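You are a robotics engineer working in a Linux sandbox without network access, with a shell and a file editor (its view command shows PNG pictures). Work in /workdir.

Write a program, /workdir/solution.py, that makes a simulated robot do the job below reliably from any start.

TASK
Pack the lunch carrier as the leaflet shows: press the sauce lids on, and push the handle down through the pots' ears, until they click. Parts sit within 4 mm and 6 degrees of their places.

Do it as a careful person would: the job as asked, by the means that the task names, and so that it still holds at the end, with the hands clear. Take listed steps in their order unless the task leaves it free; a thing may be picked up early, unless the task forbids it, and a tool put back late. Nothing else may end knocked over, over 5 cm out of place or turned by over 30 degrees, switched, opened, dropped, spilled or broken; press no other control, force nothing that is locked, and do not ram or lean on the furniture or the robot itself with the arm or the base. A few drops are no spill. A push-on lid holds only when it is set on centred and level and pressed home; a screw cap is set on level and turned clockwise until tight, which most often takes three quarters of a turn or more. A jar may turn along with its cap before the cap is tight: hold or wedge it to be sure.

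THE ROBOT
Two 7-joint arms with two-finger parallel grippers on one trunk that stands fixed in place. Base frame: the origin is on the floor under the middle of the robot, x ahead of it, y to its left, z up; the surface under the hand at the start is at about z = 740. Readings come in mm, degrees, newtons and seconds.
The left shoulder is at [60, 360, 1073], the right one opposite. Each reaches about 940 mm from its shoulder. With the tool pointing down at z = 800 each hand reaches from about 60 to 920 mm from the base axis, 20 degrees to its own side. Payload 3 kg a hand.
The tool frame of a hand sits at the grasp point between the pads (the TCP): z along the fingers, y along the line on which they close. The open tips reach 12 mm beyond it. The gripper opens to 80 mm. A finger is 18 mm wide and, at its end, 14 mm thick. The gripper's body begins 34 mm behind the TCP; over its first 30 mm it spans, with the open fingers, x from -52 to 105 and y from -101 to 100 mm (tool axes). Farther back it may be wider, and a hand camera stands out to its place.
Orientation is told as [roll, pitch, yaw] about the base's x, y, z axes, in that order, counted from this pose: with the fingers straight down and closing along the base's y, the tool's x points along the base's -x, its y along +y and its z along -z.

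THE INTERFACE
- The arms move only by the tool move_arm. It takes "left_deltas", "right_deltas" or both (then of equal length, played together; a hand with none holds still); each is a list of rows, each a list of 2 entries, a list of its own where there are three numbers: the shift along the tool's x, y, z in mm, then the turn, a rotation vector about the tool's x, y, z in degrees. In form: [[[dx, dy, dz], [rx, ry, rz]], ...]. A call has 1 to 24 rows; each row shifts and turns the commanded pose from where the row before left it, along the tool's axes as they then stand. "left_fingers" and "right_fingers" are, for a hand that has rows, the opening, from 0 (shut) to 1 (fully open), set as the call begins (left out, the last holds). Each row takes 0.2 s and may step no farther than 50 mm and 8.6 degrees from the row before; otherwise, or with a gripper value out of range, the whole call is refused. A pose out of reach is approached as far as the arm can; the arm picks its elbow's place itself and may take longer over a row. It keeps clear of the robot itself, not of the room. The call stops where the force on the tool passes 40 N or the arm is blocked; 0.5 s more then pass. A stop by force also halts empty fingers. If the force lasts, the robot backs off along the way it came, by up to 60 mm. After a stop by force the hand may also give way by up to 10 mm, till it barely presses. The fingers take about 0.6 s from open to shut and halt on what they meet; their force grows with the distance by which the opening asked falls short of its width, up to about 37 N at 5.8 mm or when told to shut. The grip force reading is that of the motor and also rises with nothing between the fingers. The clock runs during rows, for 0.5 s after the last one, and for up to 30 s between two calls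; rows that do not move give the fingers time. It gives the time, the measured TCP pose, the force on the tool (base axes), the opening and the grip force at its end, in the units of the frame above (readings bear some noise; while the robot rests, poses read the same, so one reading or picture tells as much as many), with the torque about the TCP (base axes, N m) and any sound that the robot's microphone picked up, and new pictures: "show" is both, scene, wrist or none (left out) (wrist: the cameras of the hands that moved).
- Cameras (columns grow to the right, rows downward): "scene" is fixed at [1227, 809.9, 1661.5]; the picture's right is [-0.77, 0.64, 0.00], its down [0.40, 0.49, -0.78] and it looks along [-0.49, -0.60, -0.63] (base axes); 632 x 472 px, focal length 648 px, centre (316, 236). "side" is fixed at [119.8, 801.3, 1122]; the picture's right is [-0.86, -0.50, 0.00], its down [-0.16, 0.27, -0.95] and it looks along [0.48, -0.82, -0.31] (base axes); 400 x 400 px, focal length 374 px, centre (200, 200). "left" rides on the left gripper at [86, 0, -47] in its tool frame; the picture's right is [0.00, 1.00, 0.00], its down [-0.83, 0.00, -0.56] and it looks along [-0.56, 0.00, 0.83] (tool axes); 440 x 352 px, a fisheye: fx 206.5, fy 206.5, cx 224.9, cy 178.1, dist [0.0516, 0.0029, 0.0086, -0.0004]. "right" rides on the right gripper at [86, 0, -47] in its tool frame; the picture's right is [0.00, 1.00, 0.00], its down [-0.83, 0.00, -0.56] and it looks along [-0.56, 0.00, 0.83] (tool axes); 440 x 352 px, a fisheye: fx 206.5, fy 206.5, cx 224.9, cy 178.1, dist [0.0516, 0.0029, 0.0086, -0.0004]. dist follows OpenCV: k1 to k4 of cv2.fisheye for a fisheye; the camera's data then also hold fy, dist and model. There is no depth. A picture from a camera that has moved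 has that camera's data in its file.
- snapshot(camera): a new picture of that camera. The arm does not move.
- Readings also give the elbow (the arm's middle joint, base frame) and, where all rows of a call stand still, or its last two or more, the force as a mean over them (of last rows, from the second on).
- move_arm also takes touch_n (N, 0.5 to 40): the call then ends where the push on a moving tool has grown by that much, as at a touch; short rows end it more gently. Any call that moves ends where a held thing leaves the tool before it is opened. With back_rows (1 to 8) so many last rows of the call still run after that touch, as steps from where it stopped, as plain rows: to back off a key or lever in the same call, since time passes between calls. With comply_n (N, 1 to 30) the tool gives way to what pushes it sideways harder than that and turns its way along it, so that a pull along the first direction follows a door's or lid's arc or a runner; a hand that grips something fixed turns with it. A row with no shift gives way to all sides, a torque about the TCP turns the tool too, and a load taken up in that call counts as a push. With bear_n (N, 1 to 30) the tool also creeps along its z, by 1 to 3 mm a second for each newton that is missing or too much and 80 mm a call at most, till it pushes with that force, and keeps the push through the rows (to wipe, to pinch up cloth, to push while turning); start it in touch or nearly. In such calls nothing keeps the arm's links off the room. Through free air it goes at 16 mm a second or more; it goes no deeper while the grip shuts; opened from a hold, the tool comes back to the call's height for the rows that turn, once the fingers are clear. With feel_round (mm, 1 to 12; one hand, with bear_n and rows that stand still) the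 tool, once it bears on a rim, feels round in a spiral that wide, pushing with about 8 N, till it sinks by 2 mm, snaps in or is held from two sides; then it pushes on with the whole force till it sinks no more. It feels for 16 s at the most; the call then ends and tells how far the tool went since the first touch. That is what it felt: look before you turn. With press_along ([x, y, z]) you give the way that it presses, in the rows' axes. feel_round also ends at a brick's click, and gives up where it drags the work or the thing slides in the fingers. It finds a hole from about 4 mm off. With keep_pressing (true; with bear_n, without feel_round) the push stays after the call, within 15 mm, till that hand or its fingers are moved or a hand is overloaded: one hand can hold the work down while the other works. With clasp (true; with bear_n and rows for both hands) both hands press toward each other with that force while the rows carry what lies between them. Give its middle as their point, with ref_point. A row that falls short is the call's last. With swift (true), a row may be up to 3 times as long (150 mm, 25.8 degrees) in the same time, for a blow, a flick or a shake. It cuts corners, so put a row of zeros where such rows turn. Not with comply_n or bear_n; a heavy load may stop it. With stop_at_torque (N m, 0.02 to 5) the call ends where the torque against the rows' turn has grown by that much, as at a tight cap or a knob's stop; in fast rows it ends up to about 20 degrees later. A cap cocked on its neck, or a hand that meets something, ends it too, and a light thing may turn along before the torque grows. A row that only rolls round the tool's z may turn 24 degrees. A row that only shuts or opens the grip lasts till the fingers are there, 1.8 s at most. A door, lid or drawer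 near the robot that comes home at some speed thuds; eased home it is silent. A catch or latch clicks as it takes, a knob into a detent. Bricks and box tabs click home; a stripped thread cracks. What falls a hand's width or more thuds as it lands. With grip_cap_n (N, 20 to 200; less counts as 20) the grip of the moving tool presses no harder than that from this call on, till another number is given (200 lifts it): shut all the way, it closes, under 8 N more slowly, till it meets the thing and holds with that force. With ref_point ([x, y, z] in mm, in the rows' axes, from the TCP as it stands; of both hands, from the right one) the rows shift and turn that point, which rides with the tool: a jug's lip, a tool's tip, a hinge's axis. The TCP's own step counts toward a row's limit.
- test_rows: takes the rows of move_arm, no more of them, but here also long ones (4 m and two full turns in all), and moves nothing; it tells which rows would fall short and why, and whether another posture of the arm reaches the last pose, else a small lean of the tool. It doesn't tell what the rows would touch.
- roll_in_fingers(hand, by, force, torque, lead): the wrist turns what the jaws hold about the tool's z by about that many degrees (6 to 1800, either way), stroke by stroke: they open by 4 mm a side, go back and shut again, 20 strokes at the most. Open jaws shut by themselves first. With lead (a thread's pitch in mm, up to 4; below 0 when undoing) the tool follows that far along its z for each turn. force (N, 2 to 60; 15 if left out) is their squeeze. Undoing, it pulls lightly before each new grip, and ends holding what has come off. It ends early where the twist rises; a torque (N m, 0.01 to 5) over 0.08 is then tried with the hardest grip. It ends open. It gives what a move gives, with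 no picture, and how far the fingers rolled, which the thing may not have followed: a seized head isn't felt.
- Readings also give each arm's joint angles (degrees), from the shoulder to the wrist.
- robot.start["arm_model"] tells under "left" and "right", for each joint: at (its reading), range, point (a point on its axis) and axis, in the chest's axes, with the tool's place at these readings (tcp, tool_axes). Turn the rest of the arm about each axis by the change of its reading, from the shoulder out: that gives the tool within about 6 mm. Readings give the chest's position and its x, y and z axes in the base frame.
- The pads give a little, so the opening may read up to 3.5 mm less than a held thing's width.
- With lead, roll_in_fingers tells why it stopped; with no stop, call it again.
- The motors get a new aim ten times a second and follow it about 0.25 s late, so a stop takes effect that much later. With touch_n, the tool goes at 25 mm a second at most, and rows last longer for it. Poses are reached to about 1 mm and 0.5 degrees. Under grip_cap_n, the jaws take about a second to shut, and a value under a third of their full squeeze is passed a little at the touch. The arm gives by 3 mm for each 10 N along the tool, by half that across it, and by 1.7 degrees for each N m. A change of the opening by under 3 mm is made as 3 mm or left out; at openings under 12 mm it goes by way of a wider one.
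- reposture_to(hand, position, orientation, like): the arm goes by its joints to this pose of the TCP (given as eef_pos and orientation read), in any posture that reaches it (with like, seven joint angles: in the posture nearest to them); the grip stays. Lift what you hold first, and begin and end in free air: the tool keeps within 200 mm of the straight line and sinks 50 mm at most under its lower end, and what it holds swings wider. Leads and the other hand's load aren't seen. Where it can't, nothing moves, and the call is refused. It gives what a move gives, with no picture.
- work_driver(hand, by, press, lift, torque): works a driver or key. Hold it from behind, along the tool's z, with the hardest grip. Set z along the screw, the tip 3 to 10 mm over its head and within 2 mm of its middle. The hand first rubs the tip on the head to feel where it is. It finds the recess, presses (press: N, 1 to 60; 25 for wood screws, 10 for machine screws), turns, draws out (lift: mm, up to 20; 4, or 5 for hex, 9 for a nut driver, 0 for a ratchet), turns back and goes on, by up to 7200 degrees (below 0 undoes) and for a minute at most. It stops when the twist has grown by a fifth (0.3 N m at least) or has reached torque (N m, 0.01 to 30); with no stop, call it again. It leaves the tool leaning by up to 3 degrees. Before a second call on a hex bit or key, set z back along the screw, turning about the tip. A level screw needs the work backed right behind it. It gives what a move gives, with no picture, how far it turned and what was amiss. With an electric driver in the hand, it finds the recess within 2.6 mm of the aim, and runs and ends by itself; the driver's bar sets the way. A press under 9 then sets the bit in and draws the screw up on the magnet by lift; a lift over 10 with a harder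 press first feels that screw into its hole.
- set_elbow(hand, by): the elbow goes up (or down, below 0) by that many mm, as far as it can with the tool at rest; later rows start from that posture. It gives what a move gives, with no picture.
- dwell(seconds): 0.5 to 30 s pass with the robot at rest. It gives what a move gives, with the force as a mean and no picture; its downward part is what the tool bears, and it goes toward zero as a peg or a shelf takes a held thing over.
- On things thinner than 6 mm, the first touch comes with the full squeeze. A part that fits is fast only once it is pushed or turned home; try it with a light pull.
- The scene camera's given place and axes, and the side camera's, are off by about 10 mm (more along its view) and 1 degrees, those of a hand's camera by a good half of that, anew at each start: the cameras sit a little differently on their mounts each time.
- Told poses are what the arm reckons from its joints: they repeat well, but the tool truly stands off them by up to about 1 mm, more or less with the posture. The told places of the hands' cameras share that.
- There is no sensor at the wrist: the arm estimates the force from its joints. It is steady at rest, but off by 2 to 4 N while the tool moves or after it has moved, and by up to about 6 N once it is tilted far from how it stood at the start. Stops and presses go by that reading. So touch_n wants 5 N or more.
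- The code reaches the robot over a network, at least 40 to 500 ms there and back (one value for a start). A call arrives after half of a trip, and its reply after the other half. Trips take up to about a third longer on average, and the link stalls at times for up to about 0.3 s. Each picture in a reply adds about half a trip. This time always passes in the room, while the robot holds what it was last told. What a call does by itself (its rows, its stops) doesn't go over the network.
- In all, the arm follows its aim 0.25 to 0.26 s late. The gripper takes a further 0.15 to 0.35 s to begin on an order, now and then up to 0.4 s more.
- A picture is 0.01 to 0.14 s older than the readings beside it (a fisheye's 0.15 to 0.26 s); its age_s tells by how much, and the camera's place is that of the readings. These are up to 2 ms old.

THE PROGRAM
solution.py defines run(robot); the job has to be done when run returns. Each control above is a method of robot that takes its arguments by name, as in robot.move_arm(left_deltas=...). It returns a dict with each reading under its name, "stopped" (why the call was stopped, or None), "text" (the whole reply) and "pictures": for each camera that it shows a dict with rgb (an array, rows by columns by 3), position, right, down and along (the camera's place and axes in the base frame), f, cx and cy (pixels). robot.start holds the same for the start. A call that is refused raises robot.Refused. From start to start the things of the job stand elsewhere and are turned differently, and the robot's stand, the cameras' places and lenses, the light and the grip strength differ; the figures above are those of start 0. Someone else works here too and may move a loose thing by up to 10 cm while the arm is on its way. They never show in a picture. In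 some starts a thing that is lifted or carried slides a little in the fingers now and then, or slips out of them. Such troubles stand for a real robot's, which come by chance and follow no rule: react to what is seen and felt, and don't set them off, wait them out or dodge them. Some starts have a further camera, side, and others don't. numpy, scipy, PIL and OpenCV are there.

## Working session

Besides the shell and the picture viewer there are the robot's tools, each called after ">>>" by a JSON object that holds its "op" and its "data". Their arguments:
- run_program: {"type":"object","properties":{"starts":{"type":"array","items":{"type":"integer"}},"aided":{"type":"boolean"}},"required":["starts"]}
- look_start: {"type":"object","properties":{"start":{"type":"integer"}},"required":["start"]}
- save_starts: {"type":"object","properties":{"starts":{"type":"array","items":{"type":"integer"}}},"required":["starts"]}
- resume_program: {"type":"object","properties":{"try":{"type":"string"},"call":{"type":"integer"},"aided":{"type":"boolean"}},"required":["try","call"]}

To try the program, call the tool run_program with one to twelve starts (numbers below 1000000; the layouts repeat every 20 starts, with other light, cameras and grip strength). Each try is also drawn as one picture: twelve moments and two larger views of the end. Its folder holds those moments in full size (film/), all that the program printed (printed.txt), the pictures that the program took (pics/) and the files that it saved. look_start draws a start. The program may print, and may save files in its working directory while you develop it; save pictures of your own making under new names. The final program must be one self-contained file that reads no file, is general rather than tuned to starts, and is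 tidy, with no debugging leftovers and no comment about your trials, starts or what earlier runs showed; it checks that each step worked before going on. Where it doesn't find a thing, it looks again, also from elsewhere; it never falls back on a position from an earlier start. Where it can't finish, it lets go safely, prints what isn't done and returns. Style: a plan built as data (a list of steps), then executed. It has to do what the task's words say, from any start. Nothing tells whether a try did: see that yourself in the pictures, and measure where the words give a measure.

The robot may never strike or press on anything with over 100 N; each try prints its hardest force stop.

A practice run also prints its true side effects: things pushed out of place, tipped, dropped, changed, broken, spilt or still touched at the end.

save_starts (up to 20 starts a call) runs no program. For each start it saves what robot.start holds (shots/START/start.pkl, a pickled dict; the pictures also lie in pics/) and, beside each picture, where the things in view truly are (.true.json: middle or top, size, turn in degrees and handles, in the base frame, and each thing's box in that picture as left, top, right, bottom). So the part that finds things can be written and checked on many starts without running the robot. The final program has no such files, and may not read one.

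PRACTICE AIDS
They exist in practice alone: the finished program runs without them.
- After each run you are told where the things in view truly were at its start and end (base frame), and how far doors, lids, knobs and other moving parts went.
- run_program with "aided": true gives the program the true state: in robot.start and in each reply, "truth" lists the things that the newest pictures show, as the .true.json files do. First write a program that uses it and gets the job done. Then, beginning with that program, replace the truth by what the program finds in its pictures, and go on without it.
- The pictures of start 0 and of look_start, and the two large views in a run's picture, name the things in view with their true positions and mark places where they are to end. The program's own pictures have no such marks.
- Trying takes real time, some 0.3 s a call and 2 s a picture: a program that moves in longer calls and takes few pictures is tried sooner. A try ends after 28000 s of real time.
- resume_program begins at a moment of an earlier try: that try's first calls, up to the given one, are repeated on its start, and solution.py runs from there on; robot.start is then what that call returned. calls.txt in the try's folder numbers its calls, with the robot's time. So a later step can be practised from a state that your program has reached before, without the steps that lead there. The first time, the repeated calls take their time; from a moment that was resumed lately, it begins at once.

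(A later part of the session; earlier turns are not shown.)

```bash
cd /workdir/dev; cat src/30_things* src/40_scene*
```

```text
# ---------------------------------------------------------------- the carrier's parts

TABLE, BOARD = 740.0, 748.0


@dataclass
class Block:
    """A solid under a flat top: a box with rounded corners or, with `wall`, only its wall."""

    top: Pose
    half: tuple = (0.0, 0.0)
    radius: float = 0.0
    wall: float = 0.0
    depth: float = np.inf

    @property
    def points(self):
        ways = heading(np.arange(7.5, 360, 15) if self.radius else np.arange(45, 360, 90))
        rim = np.sign(ways) * (*self.half, 0) + self.radius * ways
        return self.top @ np.concatenate([rim - depth * UP for depth in np.linspace(0, self.depth, 2 + int(self.depth // 40))])

    def beside(self, points):
        out = np.abs((self.top.inverse @ points)[..., :2]) - self.half
        return length(np.maximum(out, 0)) + np.minimum(out.max(-1), 0) - self.radius

    def distance(self, points):
        beside, above = self.beside(points), (points - self.top.place) @ self.top.axis
        if self.wall:
            beside = np.abs(beside) - self.wall / 2
        return np.maximum(beside, np.maximum(above, -self.depth - above))


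def disc(radius, height, x=0.0, wall=0.0):
    return Block(Pose((x, 0, height)), radius=radius, wall=wall, depth=height)


def box(x, half_x, half_y, height, depth=None):
    return Block(Pose((x, 0, height)), (half_x, half_y), depth=depth or height)


def pinches(height, leans, offset):
    """Leaning tool poses across a round thing, off its middle, that keep clear of a pot's wall."""
    return [Pose((offset * way, 0, height), attitude(0, lean * way)) for lean in leans for way in (1, -1)]


@dataclass
class Patch:
    """An area of one colour by which something is spotted from above."""

    test: object
    height: float = 0.0
    radius: float = 0.0
    half: tuple = (0.0, 0.0)
    yaws: tuple = (0,)


@dataclass(eq=False)
class Kind:
    """How one kind of part looks and is held. Lengths are in its own frame, z up from its underside."""

    name: str
    count: int
    radius: float           # of a circle round all of it
    foot: float             # radius of the face it stands on
    patch: Patch
    outline: list
    blocks: list
    grips: list             # tool poses that hold it
    width: float            # what the fingers read when they hold it
    margin: float = 11.0    # how much wider they open to take it
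    squeeze: float = 20.0
    drop: float = 0.0       # how far over its place it is let go, where the fingers can't go deeper
    play: tuple = (4, 4, 4, 6, 6, 0)    # how far its pose may be off from where it is expected
    near: float = 2.8       # how near to its place it is brought
    round: bool = True      # if not, only a half turn leaves it looking the same
    ridges: np.ndarray = None
    wall: object = None     # colour test of its outer wall

    def turnings(self, pose):
        return [pose.turned(degrees) for degrees in range(0, 360, 15 if self.round else 180)]

    def aligned(self, pose, other):
        """`pose`, turned as near to `other` as leaves the part looking the same."""
        yaw = (pose.inverse @ other).yaw
        return pose.turned(yaw if self.round else yaw - wrap(yaw, 180))

    def blocks_at(self, pose):
        return [replace(block, top=pose @ block.top) for block in self.blocks]


WOOD = tint((-0.27, -0.35), 0.13, 0.22)
GREY = tint((0.0, 0.0), 0.12, 0.14)
TABLE_TOP = tint((0.19, 0.15), 0.1, 0.12)
BOARD_PATCH = Patch(lambda rgb: WOOD(rgb) - TABLE_TOP(rgb), half=(160, 430), yaws=range(-6, 7))
LEAFLET_PATCH = Patch(lambda rgb: GREY(rgb) - TABLE_TOP(rgb), half=(25, 220), yaws=range(-24, 25, 2))

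POTATO = Kind(
    "potato", 4, radius=19.5, foot=0, patch=Patch(tint((-0.42, 0.16), 0.22, 0.25), 20, 17),
    outline=[ring(oval(0, 16.2, 19.2, 17.5), 1, like((-0.42, 0.16)), 36)],
    blocks=[disc(19.5, 33)], grips=pinches(24.5, (7, 14, 25), 3.5), width=37.3, drop=8,
    play=(4, 4, 4, 0, 0, 0))

CORN = Kind(
    "corn slice", 4, radius=19, foot=18, patch=Patch(tint((-0.11, -0.31), 0.1, 0.2), 20, 17),
    outline=[ring([(18.55, 3), (18.55, 24)], 1, None, 36)],
    blocks=[disc(19, 26)], grips=pinches(26, (7, 14, 25), 3.5), width=35.6, drop=6.5)

CUP = Kind(
    "sauce cup", 2, radius=23, foot=19, patch=Patch(tint((-1.05, -0.12), 0.45, 0.3), 20, 19),
    outline=[ring([(19.9, 1), (23.1, 28.6)], 1, None, 36),
             ring([(21, 23.7), (21.4, 28.4)], -1, redness(0.2, 0.7, -1), 36)],
    blocks=[disc(23, 28)], grips=pinches(26, (5, 10, 20), 3), width=44.8)

SAUCE_LID = Kind(
    "sauce lid", 2, radius=25.5, foot=25, patch=Patch(tint((-0.66, -0.55), 0.22, 0.42), 8, 24),
    outline=[ring([(25.5, 0.7), (25.5, 9.2)], 1, redness(0.2, 0.52), 36)],
    blocks=[disc(25.5, 9)], grips=[Pose(12.8 * UP, attitude())], width=49.4)

EARS = np.concatenate(
    [ridge((x * 77.5, -9, 46), (x * 77.5, 9, 46), 10) for x in (1, -1)]
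    + [ridge((x * 69, y, 46), (x * 76, y, 46), 5) for x in (1, -1) for y in (11.2, -11.2)])
DIVIDERS = np.concatenate([ridge(10 * way + 22 * UP, 56 * way + 22 * UP, 10) for way in heading(vec(0, 90, 180, 270))])
RINGS = np.array([(24.2 * way + vec(x, 0, 12.5), way) for x in (30, -30) for way in heading(np.arange(0, 360, 18))])
STOREY = 45.0

RED_LID = Kind(
    "red lid", 1, radius=66, foot=62, patch=Patch(tint((-1.05, -0.05), 0.4, 0.25), 8, 60),
    outline=[ring([(61, 10.2)], 1, redness(0.2, 0.8)),
             ring([(11.4, 11.3), (11.7, 31)], 1, redness(0.2, 0.8, -1), 24)],
    blocks=[disc(66, 11), disc(12.5, 31)], grips=[Pose(26 * UP, attitude())], width=23.8, squeeze=200)


def pot(name, wall, ridges, fittings):
    """A pot, ears along its x; it is held by its wall."""
    return Kind(
        name, 1, radius=80, foot=58, patch=Patch(GREY, 44, 62),
        outline=[ring(oval(64.6, 47.6, 1.6, 2.45), side, darkness) for side in (1, -1)],
        blocks=[disc(64.6, 50, wall=3), disc(64, 4.5), box(72, 7, 12.5, 46), box(-72, 7, 12.5, 46), *fittings],
        grips=[Pose(64.3 * heading(at) + 42 * UP, attitude(at + way)) for at in (45, 90, 135) for way in (90, -90)],
        width=3.5, margin=19, squeeze=200, play=(4, 4, 3, 3, 3, 0), near=1.8, round=False,
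        ridges=np.concatenate([EARS, ridges]), wall=wall)


QUARTERED = [box(0, 63, 1.5, 22), box(0, 1.5, 63, 22)]
BLUE_POT = pot("blue pot", tint((0.25, 0.5), 0.35, 0.35), DIVIDERS, QUARTERED)
YELLOW_POT = pot("yellow pot", tint((-0.3, -1.3), 0.25, 0.6), DIVIDERS, QUARTERED)
GREEN_POT = pot("green pot", tint((0.5, -0.5), 0.5, 0.45), RINGS, [disc(24.2, 12.5, x, 2.5) for x in (30, -30)])

# The handle's frame sits in the middle of its bar, x along the bar, the legs reaching down its z.
LYING = np.array([[0.0, 0.0, 1.0], [1.0, 0.0, 0.0], [0.0, 1.0, 0.0]])
LEG = [(x, y, 0) for x in (-1.5, 1.5) for y in (-7.8, 7.8)]
HANDLE = Kind(
    "handle", 1, radius=80, foot=0, patch=Patch(black, 8, half=(7, 39), yaws=range(0, 180, 10)),
    outline=[*bar((72.5, 0, -8), (72.5, 0, -155), LEG, greyness), *bar((-72.5, 0, -8), (-72.5, 0, -155), LEG, greyness),
             *bar((-36, 0, 0), (36, 0, 0), [(0, y, z) for y in (-6.6, 6.6) for z in (-7.6, 7.6)], darkness, 14)],
    blocks=[box(0, 74, 8, 2, 4), box(0, 40, 8, 8, 16), box(72.5, 1.5, 8, 2, 175), box(-72.5, 1.5, 8, 2, 175)],
    grips=[Pose((x, 8.5, -22), LYING.T @ attitude(0, 35)) for x in (72.5, -72.5)],
    width=2.4, margin=19, squeeze=200, play=(3, 4, 4, 4, 1.5, 1.5), round=False)

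POTS = (BLUE_POT, YELLOW_POT, GREEN_POT)
KINDS = (*POTS, RED_LID, HANDLE, POTATO, CORN, CUP, SAUCE_LID)


@dataclass(eq=False)
class Thing:
    kind: Kind
    pose: Pose
    packed: bool = False    # it is in or on the carrier
    done: bool = False      # and was found to be in its place
    tries: int = 0

    @property
    def blocks(self):
        return self.kind.blocks_at(self.pose)

    @property
    def opening(self):
        """In a pot there is less room for the fingers."""
        return self.kind.width + self.kind.margin - 5 * self.packed

    @property
    def drop(self):
        return 0.0 if self.packed else self.kind.drop

    @property
    def grips(self):
        return [grip.shifted((self.kind.drop - self.drop) * UP) for grip in self.kind.grips]


# ---------------------------------------------------------------- finding things

SURE = 0.45     # the agreement from which a fitted outline is believed


class Chart:
    """Several views, laid over each other on level planes round a place."""

    CELL = 3.0

    def __init__(self, views, middle=(660, -150), half=(300, 720)):
        x, y = (np.arange(m - h, m + h, self.CELL) for m, h in zip(middle, half))
        self.grid = np.stack([*np.meshgrid(x, y, indexing="ij"), np.zeros((len(x), len(y)))], -1)
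        self.views, self.planes = views, {}

    def share(self, test, z):
        """How well each cell at height z passes a colour test; clear views count most."""
        if z not in self.planes:
            points = self.grid + z * UP
            weights = [view.sees(points) * view.clarity(points) ** 4 for view in self.views]
            self.planes[z] = [view.colours(points) for view in self.views], weights / (sum(weights) + 1e-4)
        return sum(test(rgb) * weight for rgb, weight in zip(*self.planes[z])).astype(np.float32)

    def spots(self, patch, floor=BOARD, hidden=()):
        """Level poses at which the chart shows a patch, the likeliest first; none under `hidden`."""
        share, reach = self.share(patch.test, floor + patch.height), patch.radius + length(vec(*patch.half))
        steps = np.arange(-((reach + 24) // self.CELL), (reach + 24) // self.CELL + 1) * self.CELL
        cells, scores = np.stack(np.broadcast_arrays(steps[:, None], steps, 0.0), -1), []
        for yaw in patch.yaws:
            out = Block(upright((0, 0, 0), yaw), patch.half, patch.radius).beside(cells)
            inside, around = (out > -24) & (out < 0), (out > patch.radius / 6) & (out < 21)
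            scores.append(cv2.filter2D(share, -1, inside / inside.sum() - around / around.sum(),
                                       borderType=cv2.BORDER_CONSTANT))
        scores = np.array(scores)
        for block in hidden:
            scores[:, block.distance(self.grid + (floor + 2) * UP) < 0] = 0
        while scores.max() > 0.28:
            k, i, j = np.unravel_index(scores.argmax(), scores.shape)
            scores[:, length(self.grid - self.grid[i, j]) < 1.7 * reach] = 0
            yield upright(self.grid[i, j] + floor * UP, patch.yaws[k])


def clearest(views, place):
    """Those views that show a place best."""
    clear = {view: view.clarity(place) * (1 if view.sees(place, margin=6) else 0.1) for view in views}
    return [view for view in sorted(clear, key=clear.get)[-4:] if clear[view] >= 0.55 * max(clear.values())]


def measure(kind, guess, views, spread, yaw_within=5):
    """Fits a part to the views; gives its pose and their agreement with it."""
    pose, agreed = fit(kind.outline, guess, views, spread)
    if yaw_within and kind.ridges is not None:
        pose = fit_yaw(kind.ridges, pose, views, yaw_within)
    return pose, agreed


def wall_share(kind, place, views):
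    """How much of a pot's outer wall, where the views face it, has the colour of this kind."""
    outward = heading(np.arange(0, 360, 6))
    points, seen = place + 65 * outward + 22 * UP, [np.zeros(5)]
    for view in views:
        faced = view.sees(points) & ((unit(view.camera.place - points) * outward).sum(-1) > 0.3)
        seen.append(kind.wall(view.colours(points))[faced])
    return np.concatenate(seen).mean()


def rough_pots(views):
    """Where the pots stand, roughly, by a camera whose seat is not yet known."""
    fits = [fit(BLUE_POT.outline, spot, clearest(views, spot.place), (15, 15, 25, 0, 0, 0), (16, 10, 6, 4))
            for spot in itertools.islice(Chart(views).spots(BLUE_POT.patch), 8)]
    return [pose.at_height(BOARD) for pose, agreed in sorted(fits, key=lambda f: -f[1])[:len(POTS)] if agreed > 0.3]


def calibrate(lens, views):
    """Finds how a camera truly sits on its hand, from the pots' rims seen from many sides."""
    pots = rough_pots(views)
    change = np.zeros(6 + 2 * len(pots))

    def apply(x):
        lens.seat = x[:6]
        for view in views:
            view.reseat()
        return [pose.shifted((*shift, 0)) for pose, shift in zip(pots, x[6:].reshape(-1, 2))]

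    def misfits(x):
        return np.concatenate([e.misfit(pose) for group, pose in zip(edges, apply(x)) for e in group])

    if not pots:
        return False
    for reach in (16, 10, 6, 4, 3, 2):
        edges = [[Edges(view, sweep, pose, reach) for view in views for sweep in BLUE_POT.outline]
                 for pose in apply(change)]
        change = solve(misfits, change, np.repeat((10, 1, 20), (3, 3, len(change) - 6)), max(0.5, reach / 5))
    return max(agreement(group, pose) for group, pose in zip(edges, apply(change))) > SURE


class Scene:
    """What is known of the work place: the board, the leaflet and every part seen so far."""

    def __init__(self, board, leaflet_foot):
        self.board = Block(board, BOARD_PATCH.half)
        self.leaflet = Block(leaflet_foot @ Pose((-25, 0, 0), turn((0, -55, 0))) @ Pose((150, 0, 0)), (160, 230))
        self.things = []

    def all(self, kind):
        return [thing for thing in self.things if thing.kind is kind]

    @property
    def top(self):
        """The pot or lid that is uppermost on the carrier."""
        return max((t for t in self.things if t.packed and t.kind in (*POTS, RED_LID)), key=lambda t: t.pose.place[2])

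    def blocks(self, but=None):
        """All that a hand must keep off; fingertips may come close to the board and the table."""
        ground = [replace(self.board, top=self.board.top.shifted(-3 * UP)), Block(Pose((0, 0, TABLE - 3)), (3e3, 3e3))]
        return [*ground, self.leaflet, *(block for thing in self.things if thing is not but for block in thing.blocks)]

    def rests(self, kind, spot):
        """The ways in which a part may lie at a spot, each with how far its pose may be off."""
        if kind is HANDLE:
            return [(spot.at_height(BOARD + 8).turned(side) @ Pose(axes=LYING), (10, 0, 10, 0, 5, 0)) for side in (0, 180)]
        out, steps = self.board.beside(spot.place), 4 * np.eye(3)
        rests = [(spot.at_height(z), (8, 8, 0.5, 0.3, 0.3, 0))
                 for z, possible in ((BOARD, out < 8), (TABLE, out > kind.foot - 8)) if possible]
        if kind.foot and -20 < out < kind.foot + 8:
            outward = unit(self.board.beside(spot.place + steps) - self.board.beside(spot.place - steps))
            tilt = np.arctan2(BOARD - TABLE, kind.foot + max(out - 0.3 * kind.patch.height, -3))
            place = spot.at_height(TABLE).place + np.sin(tilt) * (kind.foot * UP - kind.patch.height * outward)
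            rests.append((Pose(place, turn(np.cross(UP, outward) * np.degrees(tilt))), (8, 8, 2, 6, 6, 0)))
        return rests

    def examine(self, kind, spot, views):
        """The best fit of a part that lies at a spot on the board or the table; a level one is favoured."""
        fits = [measure(kind, guess, views, spread, 90 if kind.wall else 0) for guess, spread in self.rests(kind, spot)]
        return max(fits, key=lambda f: f[1] - 0.04 * (abs(wrap(f[0].tilt, 90)) > 0.5))

    def sightings(self, kind, chart):
        """The poses of the loose parts of a kind that a chart shows, the surest first."""
        covers = [thing for thing in self.things if thing.kind in (*POTS, RED_LID) and (thing.packed or not kind.wall)]
        hidden = [self.leaflet] + [Block(thing.pose.shifted(50 * UP), radius=66) for thing in covers if thing.kind is not kind]
        fits = [self.examine(kind, spot, clearest(chart.views, spot.place))
                for spot in itertools.islice(chart.spots(kind.patch, hidden=hidden), kind.count + 3)
                if not kind.wall or wall_share(kind, spot.place, chart.views) > 0.15
                or any(apart(spot.place, thing.pose.place) < 15 for thing in self.all(kind))]
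        poses = []
        for pose, agreed in sorted(fits, key=lambda f: -f[1]):
            if agreed > SURE and all(apart(pose.place, other.place) > kind.radius for other in poses):
                poses.append(pose)
        return poses

    def notice(self, chart):
        """Brings the loose parts up to date from a chart; gives those that it shows."""
        seen = []
        for kind in KINDS:
            loose = [thing for thing in self.all(kind) if not thing.packed]
            unknown = kind.count - len(self.all(kind))
            poses = self.sightings(kind, chart)[:len(loose) + unknown] if loose or unknown else []
            loose += [Thing(kind, Pose()) for _ in range(len(poses) - len(loose))]
            gaps = np.array([[apart(pose.place, thing.pose.place) ** 0.5 for thing in loose] for pose in poses])
            for i, j in zip(*linear_sum_assignment(gaps.reshape(len(poses), len(loose)))):
                loose[j].pose = poses[i]
                seen.append(loose[j])
            self.things += [thing for thing in seen if thing not in self.things]
        return seen

    def shift_carrier(self, change):
        for thing in self.things:
            if thing.packed:
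                thing.pose = change @ thing.pose

    def follow_carrier(self, views):
        """Measures the carrier by its top, looking round if it has moved; tells if it was found."""
        top, floor = self.top, self.top.pose.place[2]
        others = [Block(t.pose.shifted(200 * UP), radius=50) for t in self.things if t.kind.wall and not t.packed]
        spots = Chart(views, top.pose.place, (160, 160)).spots(top.kind.patch, floor, others)
        for guess in itertools.chain([top.pose], itertools.islice(spots, 3)):
            pose, agreed = fit(top.kind.outline, guess, clearest(views, guess.place), (8, 8, 0, 0, 0, 0))
            if agreed > SURE:
                within = 0 if len(views) < 2 else 4 if apart(pose.place, top.pose.place) < 3 else 90
                self.shift_carrier(Pose(pose.at_height(floor).place - top.pose.place))
                pot = top if top.kind.wall else self.all(GREEN_POT)[0]
                level = upright(pot.pose.place, pot.pose.yaw)
                self.shift_carrier(fit_yaw(pot.kind.ridges if pot is top else EARS, level, views, within) @ level.inverse)
                return True
        return False

    def free_places(self, thing):
        """Poses on the board at which a part can be set down, with room all round."""
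        if thing.kind is HANDLE:
            return [thing.pose]
        half_x, half_y = vec(*self.board.half) - thing.kind.foot - 15
        places = self.board.top @ vec(*itertools.product(np.arange(-half_x, half_x, 25), np.arange(-half_y, half_y, 25), [0]))
        room = np.min([block.distance(places + 4 * UP) for block in self.blocks(thing)[2:]], 0) - thing.kind.radius
        return [Pose(place) for place in places[room > min(45, room.max() - 10)]]
```

```bash
cd /workdir/dev; cat src/50_hand*; cat devlog.py
```

```text
# ---------------------------------------------------------------- arms

class Mishap(Exception):
    """Something did not go as planned."""


def gripper(gap):
    """Points on the outside of the fingers and the hand's body, in the tool's frame."""
    points = []
    for z in (12, 3, -5, -10, -15, -21, -30):
        wide, thick = np.interp(-z, (5, 21), (9, 10.5)), np.interp(-z, (5, 21), (14, 26.5))
        steps = np.linspace(0, 1, 5 if z == 12 else 3)
        points += [((2 * x - 1) * wide, side * (gap / 2 + y * thick), z) for x in steps for y in steps for side in (1, -1)]
    for z, count in ((-32, 11), (-65, 5), (-120, 5)):
        points += itertools.product(np.linspace(-52, 35, count // 2 + 1), np.linspace(-100, 100, count), [z])
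        points += itertools.product((58, 82, 105), (-25, 0, 25), [z])
    return vec(*points)


def crowding(points, blocks):
    """For each set of points: 0 in free air, more near the blocks, infinite where they touch."""
    low, high = points.min((0, 1)), points.max((0, 1))
    cost = np.zeros(len(points))
    for block in blocks:
        if block.distance((low + high) / 2) < length(high - low) / 2 + 15:
            room = block.distance(points).min(-1)
            cost += np.where(room > 0.2, 30 * np.exp(-np.abs(room) / 3), np.inf)
    return cost


class Link:
    """The robot, with its latest reply and whether a click has been heard."""

    def __init__(self, robot):
        self.robot, self.reply, self.clicked = robot, robot.start, False

    def move_arm(self, **arguments):
        try:
            self.reply = self.robot.move_arm(**arguments)
        except self.robot.Refused as refusal:
            raise Mishap(f"a move was refused: {refusal}") from refusal
        self.clicked |= any(sound in str(self.reply.get("heard")) for sound in ("snap", "click"))
        return self.reply["stopped"]


class Hand:
    """One arm with its gripper and camera, moved by absolute poses."""

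    STILL = [[0.0, 0.0, 0.0], [0.0, 0.0, 0.0]]

    def __init__(self, link, name):
        self.link, self.name = link, name
        self.side = 1 if name == "left" else -1
        self.shoulder = vec(*link.reply["chest position"]) + (60, 360 * self.side, 0)
        self.parking = Pose((480, 520 * self.side, 1040), attitude())
        self.lens = Lens()
        self.aim = self.pose                 # the commanded pose, from which the next rows count
        self.load, self.held = None, None    # the thing in the fingers and its pose in the tool's frame
        self.first_sight = None              # a view of it as it was gripped, in the tool's frame
        self.first_held = None

    def reading(self, key):
        return self.link.reply[f"{self.name}_{key}"]

    @property
    def pose(self):
        return Pose(self.reading("eef_pos"), attitude(*self.reading("orientation")[::-1]))

    @property
    def gap(self):
        return self.reading("finger_gap")

    def holds(self, kind):
        return abs(self.gap - kind.width) < min(0.6 * kind.width, 6) and self.reading("grasp_force") > 8

    def points(self, gap=None):
        """Points on the gripper and its load, in the tool's frame."""
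        load = [block.points for block in self.load.kind.blocks_at(self.held)] if self.load else []
        return np.concatenate([gripper(max(self.gap, gap or 0)), *load])

    def lean_and_twist(self, pose):
        """The tool's lean from straight down, its yaw, and how far that is from the wrist's middle."""
        lean = swing(-UP, pose.axis)
        middle = bearing(pose.place - self.shoulder) - 45 * self.side
        twist = wrap(bearing(-(lean.T @ pose.axes)[:, 0]) - middle)
        return turn_of(lean), middle + twist, twist

    def strain(self, pose):
        """How awkward a pose is for the arm; infinite if it is out of reach."""
        flange = pose.place - 207 * pose.axis - self.shoulder
        stretch = length(flange - 88 * unit(flange - (flange @ pose.axis) * pose.axis))
        lean, _, twist = self.lean_and_twist(pose)
        if not (290 < stretch < 705 and abs(twist) < 150 and length(lean) < 62):
            return np.inf
        return 8 * (stretch / 700) ** 8 + 6 * (twist / 150) ** 4 + length(lean) / 8

    def between(self, start, end, shares):
        """Poses on the way from one pose to another, turning the way that the wrist can."""
        (lean0, yaw0, _), (lean1, yaw1, _) = self.lean_and_twist(start), self.lean_and_twist(end)
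        return [Pose(start.place + s * (end.place - start.place),
                     turn(lean0 + s * (lean1 - lean0)) @ attitude(yaw0 + s * (yaw1 - yaw0))) for s in shares]

    def rows(self, start, end, step):
        """Rows of at most `step` mm from one pose to another, easing in and out."""
        (lean0, yaw0, _), (lean1, yaw1, _) = self.lean_and_twist(start), self.lean_and_twist(end)
        spin = length(lean1 - lean0) + abs(yaw1 - yaw0)
        count = int(max(length(end.place - start.place) / step, spin / min(8.2, step / 2))) + 1
        shares = np.cumsum([0.3, 0.7] + [1] * (count - 1) + [0.7, 0.3] if count > 2 else [1] * count)
        poses = [start] + self.between(start, end, shares / shares[-1])
        changes = [before.inverse @ after for before, after in zip(poses, poses[1:])]
        return [[change.place.tolist(), turn_of(change.axes).tolist()] for change in changes]

    def move(self, *path, step=40.0, gap=None, rest=0, **options):
        """Goes through the poses of `path`; gives why it was stopped, or None."""
        path, stopped = [self.aim, *path], None
        rows = [row for start, end in zip(path, path[1:]) for row in self.rows(start, end, step)] + [self.STILL] * rest
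        if gap is not None:
            options[f"{self.name}_fingers"] = float(np.clip(gap / 80, 0, 1))
        while rows and not stopped:
            stopped = self.link.move_arm(**{f"{self.name}_deltas": rows[:24]}, **options)
            rows = rows[24:]
        off = path[-1].inverse @ self.pose
        strayed = stopped or length(off.place) > 2.5 or length(turn_of(off.axes)) > 1.5
        self.aim = path[-1].nudged(np.append(off.place, turn_of(off.axes)) * (1 if strayed else 0.15))
        return stopped

    def go(self, *path, **options):
        """A move through free air, which has to arrive."""
        stopped = self.move(*path, **options)
        if stopped or length(self.pose.place - path[-1].place) > 15:
            raise Mishap(f"the {self.name} hand did not arrive: {stopped or 'out of reach'}")

    def feel(self, pose, force=7, step=5.0):
        """Goes slowly toward a pose till it touches something; gives how far short it ends."""
        way = unit(pose.place - self.aim.place)
        self.move(pose, step=step, touch_n=force)
        return (pose.place - self.pose.place) @ way

    def fingers(self, gap, **options):
        self.move(gap=gap, rest=5, **options)

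    def backed(self, distance, pose=None):
        return (pose or self.aim) @ Pose((0, 0, -distance))

    def look(self):
        self.move(rest=1, show="wrist")
        return View(self.link.reply["pictures"][self.name], self.pose, self.gap, self.lens)

    def grasp(self, thing, held):
        """Shuts the fingers on a thing that has this pose in the tool's frame."""
        self.fingers(0, grip_cap_n=thing.kind.squeeze)
        if not self.holds(thing.kind):
            raise Mishap(f"the fingers missed the {thing.kind.name}")
        self.load, self.held, self.first_held = thing, held, held
        self.first_sight = self.look().at(Pose())

    def check_hold(self, view):
        """Finds how far the load has slid since it was gripped; gives what the view shows past the load."""
        kind = self.load.kind
        then, _ = measure(kind, self.first_held, [self.first_sight], kind.play, 8)
        now, agreed = measure(kind, self.first_held, [view.at(Pose())], kind.play, 8)
        if not self.holds(kind) or agreed < SURE - 0.15:
            raise Mishap(f"the {kind.name} has slipped")
        self.slide = then.inverse @ now, agreed
        points = np.concatenate([block.points for block in kind.blocks])
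        if length(now @ points - then @ points).max() > 2 + kind.radius / 50:
            self.held = now @ then.inverse @ self.first_held
        return view.behind(kind.blocks_at(self.pose @ self.held))


import pickle as _pk, time as _time
_LOG=open('log.txt','w')
def log(*a):
    np.set_printoptions(precision=1,suppress=True,linewidth=200)
    print(*a,file=_LOG,flush=True)
class _Rec:
    def __init__(s,robot):
        s.robot=robot; s.start=robot.start; s.Refused=robot.Refused; s.n=0; s.f=open('replies.pkl','wb'); s.dump('start',{},s.start)
    def dump(s,name,kw,r):
        q=dict(r)
        if q.get('pictures'): q['pictures']={c:{k:v for k,v in p.items() if k!='rgb'} for c,p in q['pictures'].items()}
        _pk.dump((s.n,name,kw,q),s.f); s.f.flush()
    def __getattr__(s,name):
        def f(**o):
            s.n+=1
            try: r=getattr(s.robot,name)(**o)
            except s.Refused as e:
                log(f'   #{s.n} REFUSED',name,e); raise
            s.dump(name,o,r)
            extra=[l[:150] for l in r['text'].split('\n') if not l.startswith(('t:','chest','left_','right_')) and 'allow a turn' not in l]
            h='left' if 'left_deltas' in o or o.get('hand')=='left' else 'right'
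            if h+'_eef_pos' in r and name!='snapshot':
                log(f"   #{s.n} {h[0]} t{r['t']:.0f} n{len(o.get(h+'_deltas',[]))}",'' if name=='move_arm' else name,{k.replace(h+'_',''):(round(v,2) if isinstance(v,float) else v) for k,v in o.items() if 'deltas' not in k} or '',r[h+'_eef_pos'],r[h+'_orientation'],'F',r[h+'_force'],'g',r[h+'_finger_gap'],r[h+'_grasp_force'],*(['J',np.round(r[h+'_joint angles']).astype(int)] if abs(r[h+'_orientation'][0])+abs(r[h+'_orientation'][1])>33 else []),*extra)
            else: log(f'   #{s.n}',name,*extra)
            return r
        return f
_run=run
def run(robot):
    t=_time.process_time()
    try: _run(_Rec(robot))
    finally: log('cpu',round(_time.process_time()-t,1))


def _p(x):
    if isinstance(x,Pose):
        if x.axis[2]<-.3: a=Rotation.from_matrix(x.axes@FINGERS_DOWN).as_euler('xyz',degrees=True); return f'{np.round(x.place,1)}rpy{np.round(a)}'
        return f'{np.round(x.place,1)}y{x.yaw:.1f}t{x.tilt:.1f}'
    if isinstance(x,Thing): return x.kind.name+_p(x.pose)
    if isinstance(x,Route): return f'{x.hand.name} cost {x.cost:.0f} {_p(x.thing)} pick {_p(x.start@x.grip)} put {_p(x.end@x.grip)}'
    return str(x)
_TR={}
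def _truth(link,kind,pose):
    nm={'blue pot':'blue','yellow pot':'yellow','green pot':'green','red lid':'red','potato':'potato','corn slice':'corn','sauce cup':'chilli','sauce lid':'cup lid'}.get(kind.name,'handle')
    c=pose@(UP*{'potato':16.4,'corn slice':13,'sauce cup':14,'sauce lid':4.5,'red lid':15.5}.get(kind.name,25))
    T=[t for t in link.reply.get('truth') or [] if nm in t['name']]
    if not T: return ''
    t=min(T,key=lambda t:length(vec(*t['centre'])-c))
    return f" | true-est {np.round(vec(*t['centre'])-c,1)} tilt {t['tilt']}"+(f" yaw {wrap(t['yaw']-pose.yaw,180):.1f}" if kind.wall else '')
def _wrap(cls,name,before=None,after=None):
    f=getattr(cls,name)
    def g(s,*a,**k):
        m=before(s,*a,**k) if before else None
        if isinstance(m,str): log(m)
        r=f(s,*a,**k)
        if after: log(after(s,m,r,*a,**k))
        return r
    setattr(cls,name,g)
def _hold(s,m,r,view):
    d,a=s.slide; k=s.load.kind
    return f'HOLD {k.name} slide(tool) {np.round(s.first_held.axes@d.place,1)} rot {np.round(s.first_held.axes@turn_of(d.axes),1)} agree {a:.2f} used {s.held is not s.first_held}'+_truth(s.link,k,s.pose@s.held)
_wrap(Job,'take',lambda s,r:'TAG take '+_p(r),lambda s,m,res,r:f'TOOK {res} {_p(r.thing)}'+_truth(s.link,r.thing.kind,r.thing.pose))
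_wrap(Job,'set_on',lambda s,r,h,p:'TAG set '+r.thing.kind.name)
_wrap(Job,'set_aside',lambda s,h,e:'TAG aside '+_p(e))
_wrap(Hand,'check_hold',None,_hold)
_wrap(Job,'lower',None,lambda s,m,r,h,e,*d:f'LOWER short {r:.1f} end {_p(e)} is {_p(h.pose@h.held)}')
_wrap(Job,'thread',None,lambda s,m,r,h,e:f'THREAD short {r:.1f} is {_p(h.pose@h.held)}')
_wrap(Job,'inspect',lambda s,h,t,*g:'TAG inspect '+t.kind.name,lambda s,m,r,*a:f'INSPECT {r}')
_wrap(Job,'survey',lambda s,k:'TAG survey '+k.name,lambda s,m,r,k:'SCENE '+' '.join(_p(t) for t in s.scene.things if not t.done))
_wrap(Job,'begin',lambda s:'TAG begin',lambda s,m,r:'SCENE '+' '.join(_p(t) for t in s.scene.things)+f' seats {[np.round(h.lens.seat,1) for h in s.hands]}')
_wrap(Job,'press',lambda s,h:'TAG press',lambda s,m,r,h:f'PRESS {s.link.clicked} z {h.pose.place[2]:.1f}')
_wrap(Job,'report',lambda s,t,e,a:f'CHECK {t.kind.name} err {_p(e)} agree {a:.2f}'+_truth(s.link,t.kind,t.pose))
_wrap(Scene,'follow_carrier',lambda s,v:s.top.pose,lambda s,m,r,v:f'FOLLOW {r} {_p(s.top)} moved {np.round(s.top.pose.place-m.place,1)[:2]} {s.top.pose.yaw-m.yaw:.1f} agree {fit(s.top.kind.outline,s.top.pose,clearest(v,s.top.pose.place),(.1,.1,0,0,0,0),(2,))[1]:.2f}'+_truth(_JOB[0].link,s.top.kind,s.top.pose))
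_JOB=[]
_wrap(Job,'__init__',lambda s,r:_JOB.append(s))
def _limit(s,*a):
    if s.link.reply['t']>1250: raise Unfinished('dev time limit')
_wrap(Job,'pack_one',_limit); _wrap(Job,'survey',_limit)
_print=print
def print(*a,**k):
    if 'file' not in k: _print('PRINT',*a,file=_LOG,flush=True)
    _print(*a,**k)


def _save(s,*a):
    st=dict(lens=[(h.lens.seat,h.lens.gain) for h in s.hands],things=[(t.kind.name,t.pose.place,t.pose.axes,t.packed,t.done) for t in s.scene.things],
            blocks=[(b.top.place,b.top.axes) for b in (s.scene.board,s.scene.leaflet)])
    _pk.dump(st,open(f'state_{s.link.robot.n}.pkl','wb')); return f'STATE {s.link.robot.n}'
_wrap(Job,'pack_one',_save)
def _resume(path):
    def begin(s):
        st=_pk.load(open(path,'rb')); K={k.name:k for k in KINDS}
        for h,(a,b) in zip(s.hands,st['lens']): h.lens.seat,h.lens.gain=a,b
        s.scene=Scene(Pose(),Pose())
        s.scene.board.top,s.scene.leaflet.top=(Pose(*b) for b in st['blocks'])
        s.scene.things=[Thing(K[n],Pose(p,a),*k) for n,p,a,*k in st['things']]
    Job.begin=begin
```

```bash
cd /workdir/dev; cat src/60_job*
```

```text
# ---------------------------------------------------------------- the job

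class Unfinished(Exception):
    """The job can't go on."""


@dataclass
class Step:
    """One picture of the leaflet: parts of one kind go to places on or in their holder."""

    words: str
    kind: Kind
    holder: Kind
    places: list
    press: object = None    # how the part is pressed home after it is set on


@dataclass
class Route:
    """How one hand takes a thing and where it sets it down."""

    cost: float
    hand: Hand
    thing: Thing
    grip: Pose
    start: Pose
    end: Pose
    drop: float


# Each round of looks: the tool's x, its height, its pitch, and the y of each look for each hand.
ROUNDS = [(620, 1010, 15, {"right": (-140, -360, -580), "left": (-20, 180, 380)}),
          (540, 1000, 0, {"right": (-60, -240, -420, -600), "left": (60, 240, 420)}),
          (720, 1000, -5, {"right": (-140, -320, -500, -680), "left": (60, 240, 420)})]
# The sides from which a camera looks at the pots to find its seat: yaw, pitch, roll and distance.
SIDES = [(60, 0, 0, 250), (0, 25, 0, 230), (0, 0, -25, 250), (0, -15, 0, 270), (-70, 0, 0, 250), (-140, 0, 0, 250)]
THREADED = 12.0    # with no more than this to go, the handle's tips are in the lowest ears
EYE, GAZE = vec(86, 0, -47), unit(vec(-0.56, 0, 0.83))


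class Job:
    def __init__(self, robot):
        self.link = Link(robot)
        self.hands = [Hand(self.link, "right"), Hand(self.link, "left")]
        self.scene = None

    # ---- getting about

    def clear_of_all(self, hand, poses, gap=None):
        points = np.array([pose @ hand.points(gap) for pose in poses])
        return not self.scene or crowding(points, self.scene.blocks(hand.load)).max() < 0.3

    def travel(self, hand, end, gap=None):
        """Moves a hand to a pose, rising on the way no more than it must; the other hand parks first."""
        for other in self.hands:
            if other is not hand and end is not hand.parking and apart(other.pose.place, other.parking.place) > 30:
                self.travel(other, other.parking)
        start = hand.pose
        for z in np.arange(min(start.place[2], end.place[2]), 1200, 15):
            up, over = (pose.at_height(max(z, pose.place[2])) for pose in (start, end))
            if self.clear_of_all(hand, hand.between(up, over, np.linspace(0, 1, 16)), gap):
                break
        hand.go(*[pose for pose, low in ((up, start), (over, end)) if pose.place[2] > low.place[2]], end, gap=gap)

    def look_from(self, hand, pose, gap=None):
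        self.travel(hand, pose, gap)
        return hand.look()

    # ---- finding things

    def look_round(self, hand, x, z, pitch, ys):
        return [self.look_from(hand, Pose((x, y, z), attitude(0, pitch)), 80) for y in ys[hand.name]]

    def study_camera(self, hand):
        """Finds the seat and colour balance of a hand's camera; gives the views that it took."""
        for looks in ROUNDS:
            views = self.look_round(hand, *looks)
            hand.lens.balance(views)
            pots = rough_pots(views)
            if not pots:
                continue
            middle = np.mean([pose.place for pose in pots], 0) + 48 * UP
            for yaw, pitch, roll, distance in SIDES:
                axes = attitude(yaw * hand.side, pitch, roll * hand.side)
                hand.move(Pose(middle - axes @ (EYE + distance * GAZE), axes))
                views.append(hand.look())
            if calibrate(hand.lens, views):
                return views
        raise Unfinished(f"the {hand.name} hand's camera can't make out the pots")

    def begin(self):
        chart = Chart([view for hand in self.hands for view in self.study_camera(hand)])
        board = next(chart.spots(BOARD_PATCH), None)
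        beyond = (spot for spot in chart.spots(LEAFLET_PATCH, TABLE) if board and spot.place[0] > board.place[0])
        leaflet = next(beyond, None)
        if not leaflet:
            raise Unfinished("the board or the leaflet is not to be seen")
        self.scene = Scene(board, leaflet)
        self.scene.notice(chart)
        if not self.scene.all(BLUE_POT):
            self.survey(BLUE_POT)
        self.scene.all(BLUE_POT)[0].packed = self.scene.all(BLUE_POT)[0].done = True

    def survey(self, wanted):
        """Looks over the table anew, from ever other places till all parts of one kind are found."""
        views = []
        for looks in ROUNDS:
            views += [view for hand in self.hands for view in self.look_round(hand, *looks)]
            found = not any(thing.packed for thing in self.scene.things) or self.scene.follow_carrier(views)
            seen = self.scene.notice(Chart(views))
            self.scene.things = [t for t in self.scene.things if t.packed or t in seen or t.kind is not wanted]
            if found and len(self.scene.all(wanted)) == wanted.count:
                return
        if not found or all(thing.packed for thing in self.scene.all(wanted)):
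            raise Unfinished(f"a {wanted.name} is missing" if found else "the carrier is not to be seen")

    # ---- choosing how to move a thing

    def options(self, thing, pose, gap, grip):
        """For each hand: the cost of the best turning of a part at a pose, and that turning."""
        poses, points, best = thing.kind.turnings(pose), gripper(gap), {}
        tools = [pose @ grip for pose in poses]
        crowded = crowding(np.array([tool @ points for tool in tools]), self.scene.blocks(thing))
        for hand in self.hands:
            costs = [cost + hand.strain(tool) if cost < np.inf else cost for cost, tool in zip(crowded, tools)]
            best[hand] = min(costs), poses[np.argmin(costs)]
        return best

    def route(self, things, goal, drop):
        """The easiest way to bring one of the things to a goal with one grip, if there is one."""
        routes = []
        for grip in things[0].grips:
            puts = self.options(things[0], goal.shifted(drop * UP), things[0].kind.width + 5, grip)
            for thing in things:
                for hand, (cost, start) in self.options(thing, thing.pose, thing.opening, grip).items():
                    cost += puts[hand][0] + apart(hand.pose.place, start.place) / 100
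                    routes.append(Route(cost, hand, thing, grip, start, puts[hand][1].shifted(-drop * UP), drop))
        best = min(routes, key=lambda route: route.cost)
        return best if best.cost < np.inf else None

    def relay(self, things, goal):
        """A route to a free place from where one of the things can be brought to its goal."""
        for thing in things:
            places = sorted(self.scene.free_places(thing), key=lambda pose: max(
                apart(pose.place, hand.shoulder) for hand in self.hands))
            for place in places[:60:4]:
                route = self.route([thing], place, 0)
                if route and self.route([Thing(thing.kind, place)], goal, thing.kind.drop):
                    return route
        raise Mishap(f"no hand can get at a {things[0].kind.name}")

    # ---- taking and setting down

    def close_in(self, route):
        """Looks twice on the way down to a thing; gives the tool's pose to grip it, or None if it lies elsewhere by now."""
        hand, thing, kind = route.hand, route.thing, route.thing.kind
        views = [self.look_from(hand, (route.start @ route.grip).shifted(130 * UP), thing.opening)]
        if not thing.packed:
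            self.scene.notice(Chart(views, thing.pose.place, (140, 140)))
        start = kind.aligned(thing.pose, route.start)
        if apart(start.place, route.start.place) > 12:
            return None
        if measure(kind, start, views, kind.play)[1] < SURE:
            raise Mishap(f"the {kind.name} is not where it was seen")
        views.append(self.look_from(hand, hand.backed(40, start @ route.grip)))
        fits = [measure(kind, start, views, kind.play)]
        if not thing.packed:
            pose, agreed = self.scene.examine(kind, upright(start @ (kind.patch.height * UP), bearing(start.axis)), views)
            fits.append((pose, agreed + 0.15))
        if fits[0][1] < SURE:
            raise Mishap(f"the {kind.name} can't be made out from near")
        thing.pose = kind.aligned(max(fits, key=lambda f: f[1])[0], start)
        tool = thing.pose @ route.grip
        return tool if crowding(np.array([tool @ gripper(hand.gap)]), self.scene.blocks(thing))[0] < np.inf else None

    def take(self, route):
        """Grips a thing and lifts it; False if the route has to be planned anew."""
        hand, thing, tool = route.hand, route.thing, self.close_in(route)
        if not tool:
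            return False
        hand.go(hand.backed(20, tool))
        if hand.feel(tool) > 2.5:
            raise Mishap(f"the fingers met something on their way to the {thing.kind.name}")
        held = hand.pose.inverse @ thing.pose
        hand.grasp(thing, held.shifted((0, route.grip.inverse.place[1] - held.place[1], 0)))
        thing.packed = False
        hand.go(hand.aim.shifted(25 * UP), step=12)
        return True

    def lookout(self, hand, tool, holder):
        """A pose near `tool`, pointing down, from which the camera sees the carrier past the load."""
        view = hand.first_sight.behind(hand.load.kind.blocks_at(hand.held))
        lean, yaw, _ = hand.lean_and_twist(tool)
        base = tool if length(lean) < 30 else Pose(tool.place, attitude(yaw))
        outlines = [thing.pose @ thing.kind.outline[0].corners.mean(1) for thing in (self.scene.top, holder)]
        shifts = [z * UP + out * way for z in (60, 100, 150) for out in (0, 50, 100, 150) for way in heading(np.arange(0, 360, 45))]

        def cost(shift):
            there = view.at(base.shifted(shift))
            unseen = sum(max(0.2, 1 - there.sees(points).mean()) for points in outlines)
            return 100 * unseen + length(shift) / 15 + hand.strain(there.hand_pose) - 10 * min(there.clarity(outlines[0]).min(), 0.7)

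        poses = (base.shifted(shift) for shift in sorted(shifts, key=cost))
        return next((pose for pose in poses if self.clear_of_all(hand, [pose])), base.shifted(200 * UP))

    def lower(self, hand, end, drop=0.0):
        """Brings the load down to a pose, or by `drop` over it; gives how far short it stays."""
        tool = end @ hand.held.inverse
        above = tool.shifted((20 + drop + 110 * (hand.load.kind is HANDLE and end.tilt < 45)) * UP)
        self.travel(hand, above.shifted(25 * UP))
        hand.go(above, step=15)
        return hand.feel(tool.shifted((drop or -2) * UP), step=4) - (0 if drop else 2)

    def thread(self, hand, end):
        """Lowers the handle; where its tips stand on a pair of ears, it feels sideways for the slots."""
        tool, least, offset = end @ hand.held.inverse, np.inf, 0.0
        short = self.lower(hand, end)
        while short > THREADED:
            if short < least - 10:
                least, offsets = short, [offset + aside for aside in (2, -2, 4, -4)]
            if not offsets:
                break
            offset = offsets.pop(0)
            aside, lifted = tool.shifted(offset * end.axes[:, 0]), hand.aim.shifted(4 * UP)
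            hand.go(lifted, aside.at_height(lifted.place[2]), step=4)
            short = hand.feel(aside, step=4)
        return short

    def let_go(self, hand):
        thing, hand.load = hand.load, None
        thing.pose = hand.pose @ hand.held
        hand.fingers(thing.kind.width + (5 if thing.kind.width > 10 else 11))
        hand.go(hand.backed(45), step=15)

    def set_aside(self, hand, end):
        self.lower(hand, end)
        self.let_go(hand)

    def set_on(self, route, holder, place):
        """Sets the load on its place, as measured just before."""
        hand, kind, end = route.hand, route.thing.kind, route.end
        for _ in range(3):
            before, views = self.scene.top.pose, []
            lookout = self.lookout(hand, end @ hand.held.inverse, holder)
            for pose in (lookout, lookout.shifted(70 * UP)):
                views.append(hand.check_hold(self.look_from(hand, pose)))
                self.scene.shift_carrier(before @ self.scene.top.pose.inverse)
                found = self.scene.follow_carrier(views)
                if found and apart(self.scene.top.pose.place, before.place) < 3:
                    break
            if not found:
                raise Mishap("the carrier is not where it was seen")
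            if holder.kind is CUP:
                pose, agreed = fit(CUP.outline, holder.pose, views, (1, 1, 0, 0, 0, 0))
                holder.pose = pose if agreed > SURE else holder.pose
            end = kind.aligned(holder.pose @ place, self.scene.top.pose @ before.inverse @ end)
            if apart(self.scene.top.pose.place, before.place) > 15:
                continue
            if self.thread(hand, end) < THREADED if kind is HANDLE else self.lower(hand, end, route.drop) < 3:
                self.let_go(hand)
                route.thing.pose, route.thing.packed = end, True
                return
        raise Mishap(f"the {kind.name} does not go down to its place")

    # ---- checking and pressing

    def inspect(self, hand, thing, holder, place):
        """Looks from two heights whether a thing sits in its place; after some tries less is asked."""
        kind = thing.kind
        _, yaw, _ = hand.lean_and_twist(hand.pose)
        views = [hand.look(), self.look_from(hand, Pose(hand.aim.place + 80 * UP, attitude(yaw)))]
        if kind.radius < 50:
            self.scene.follow_carrier(views)
        goal = holder.pose @ place
        thing.pose, agreed = measure(kind, goal, views, kind.play)
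        error = goal.inverse @ kind.aligned(thing.pose, goal)
        self.report(thing, error, agreed)
        if kind is HANDLE:
            thing.pose = goal
            return True
        if agreed < SURE:
            raise Mishap(f"the {kind.name} is not where it was set")
        thing.tries += 1
        seated = abs(error.place[2]) < 3.5 and error.tilt < (3 if kind.radius > 50 else 7)
        if seated:
            thing.pose = upright(thing.pose.at_height(goal.place[2]).place, thing.pose.yaw)
        slack = 1 if thing.tries < 3 else 3.8 / kind.near
        return seated and length(error.place[:2]) < kind.near * slack and abs(error.yaw) < 2 * slack

    def report(self, thing, error, agreed):
        pass

    def press(self, hand):
        """Bears down till a click is heard."""
        for force in (24, 30):
            hand.move(rest=10, bear_n=force)
            if self.link.clicked:
                break

    def over(self, thing, grip, gap):
        """Brings the hand that gets there most easily to just over a grip on a packed thing."""
        options = self.options(thing, thing.pose, gap, grip)
        hand = min(self.hands, key=lambda hand: options[hand][0] + apart(hand.pose.place, thing.pose.place) / 20)
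        tool = options[hand][1] @ grip
        self.travel(hand, hand.backed(45, tool), gap)
        hand.go(hand.backed(8, tool), step=15)
        return hand, tool

    def press_lid(self, lid):
        hand, tool = self.over(lid, Pose(21 * UP, attitude()), 0)
        self.press(hand)
        hand.go(hand.backed(50), step=15)

    def press_handle(self, handle):
        hand, tool = self.over(handle, Pose(3 * UP, attitude(90)), 36)
        hand.feel(tool)
        hand.fingers(0, grip_cap_n=200)
        self.press(hand)
        hand.fingers(36)
        hand.go(hand.backed(60), step=15)

    # ---- the steps

    def vacancies(self, step):
        filled = [thing.pose.place for thing in self.scene.all(step.kind) if thing.done]
        return [(holder, place) for holder in self.scene.all(step.holder) for place in step.places
                if all(apart(holder.pose @ place.place, there) > 15 for there in filled)]

    def pack_one(self, step):
        """Brings one part to a free place; one that lies amiss in the carrier comes first."""
        things, vacancies = [thing for thing in self.scene.all(step.kind) if not thing.done], self.vacancies(step)
        if not things:
            raise Mishap(f"no loose {step.kind.name} is known")
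        things = [thing for thing in things if thing.packed][:1] or things
        holder, place = min(vacancies, key=lambda v: things[0].packed * apart(v[0].pose @ v[1].place, things[0].pose.place))
        route = self.route(things, holder.pose @ place, things[0].drop)
        if not route:
            route = self.relay(things, holder.pose @ place)
            if self.take(route):
                self.set_aside(route.hand, route.end)
        elif self.take(route):
            self.link.clicked = False
            self.set_on(route, holder, place)
            if self.inspect(route.hand, route.thing, holder, place):
                if step.press:
                    step.press(self, route.thing)
                route.thing.done = self.link.clicked or not step.press

    def free_hands(self):
        """Sets down what a hand still holds and draws both hands back."""
        for hand in self.hands:
            thing = hand.load
            if thing and hand.holds(thing.kind):
                grip = hand.held.inverse
                places = sorted(self.scene.free_places(thing), key=lambda pose: apart(pose.place, thing.pose.place))
                ends = (self.options(thing, place, hand.gap + 11, grip)[hand] for place in places)
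                self.set_aside(hand, next((end for cost, end in ends if cost < np.inf), thing.pose))
            hand.load = None
            if hand.pose.place[2] < 970:
                hand.fingers(hand.gap + 6)
                hand.move(hand.backed(45), step=15)

    def carry_out(self, step):
        trouble = None
        for _ in range(2 * step.kind.count + 8):
            try:
                if trouble:
                    self.free_hands()
                    self.survey(step.kind)
                    trouble = None
                if not self.vacancies(step):
                    return
                self.pack_one(step)
            except Mishap as mishap:
                trouble = mishap
                print(f"{step.words}: {mishap}")
        if self.vacancies(step):
            raise Unfinished(trouble or "it does not stay in its place")

    def finish(self):
        try:
            self.free_hands()
            for hand in self.hands:
                self.travel(hand, hand.parking)
        except Mishap as mishap:
            print(f"The hands could not be cleared: {mishap}")


PLAN = [
    Step("a potato into each quarter of the blue pot", POTATO, BLUE_POT,
         [Pose((x, y, 4.5)) for x in (27, -27) for y in (27, -27)]),
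    Step("the yellow pot onto the blue one", YELLOW_POT, BLUE_POT, [Pose(STOREY * UP)]),
    Step("a corn slice into each quarter of the yellow pot", CORN, YELLOW_POT,
         [Pose((x, y, 4.5)) for x in (27, -27) for y in (27, -27)]),
    Step("the green pot onto the yellow one", GREEN_POT, YELLOW_POT, [Pose(STOREY * UP)]),
    Step("a sauce cup into each ring of the green pot", CUP, GREEN_POT, [Pose((x, 0, 4.5)) for x in (30, -30)]),
    Step("a lid pressed onto each sauce cup", SAUCE_LID, CUP, [Pose(24 * UP)], Job.press_lid),
    Step("the red lid onto the green pot", RED_LID, GREEN_POT, [Pose(STOREY * UP)]),
    Step("the handle pushed down through the ears", HANDLE, YELLOW_POT, [Pose(151.4 * UP)], Job.press_handle),
]


def run(robot):
    job, left = Job(robot), list(PLAN)
    try:
        job.begin()
        while left:
            job.carry_out(left[0])
            left.pop(0)
    except (Mishap, Unfinished) as reason:
        print(f"Not done: {'; '.join(step.words for step in left)}. Reason: {reason}.")
    else:
        print("The lunch carrier is packed.")
    job.finish()
```

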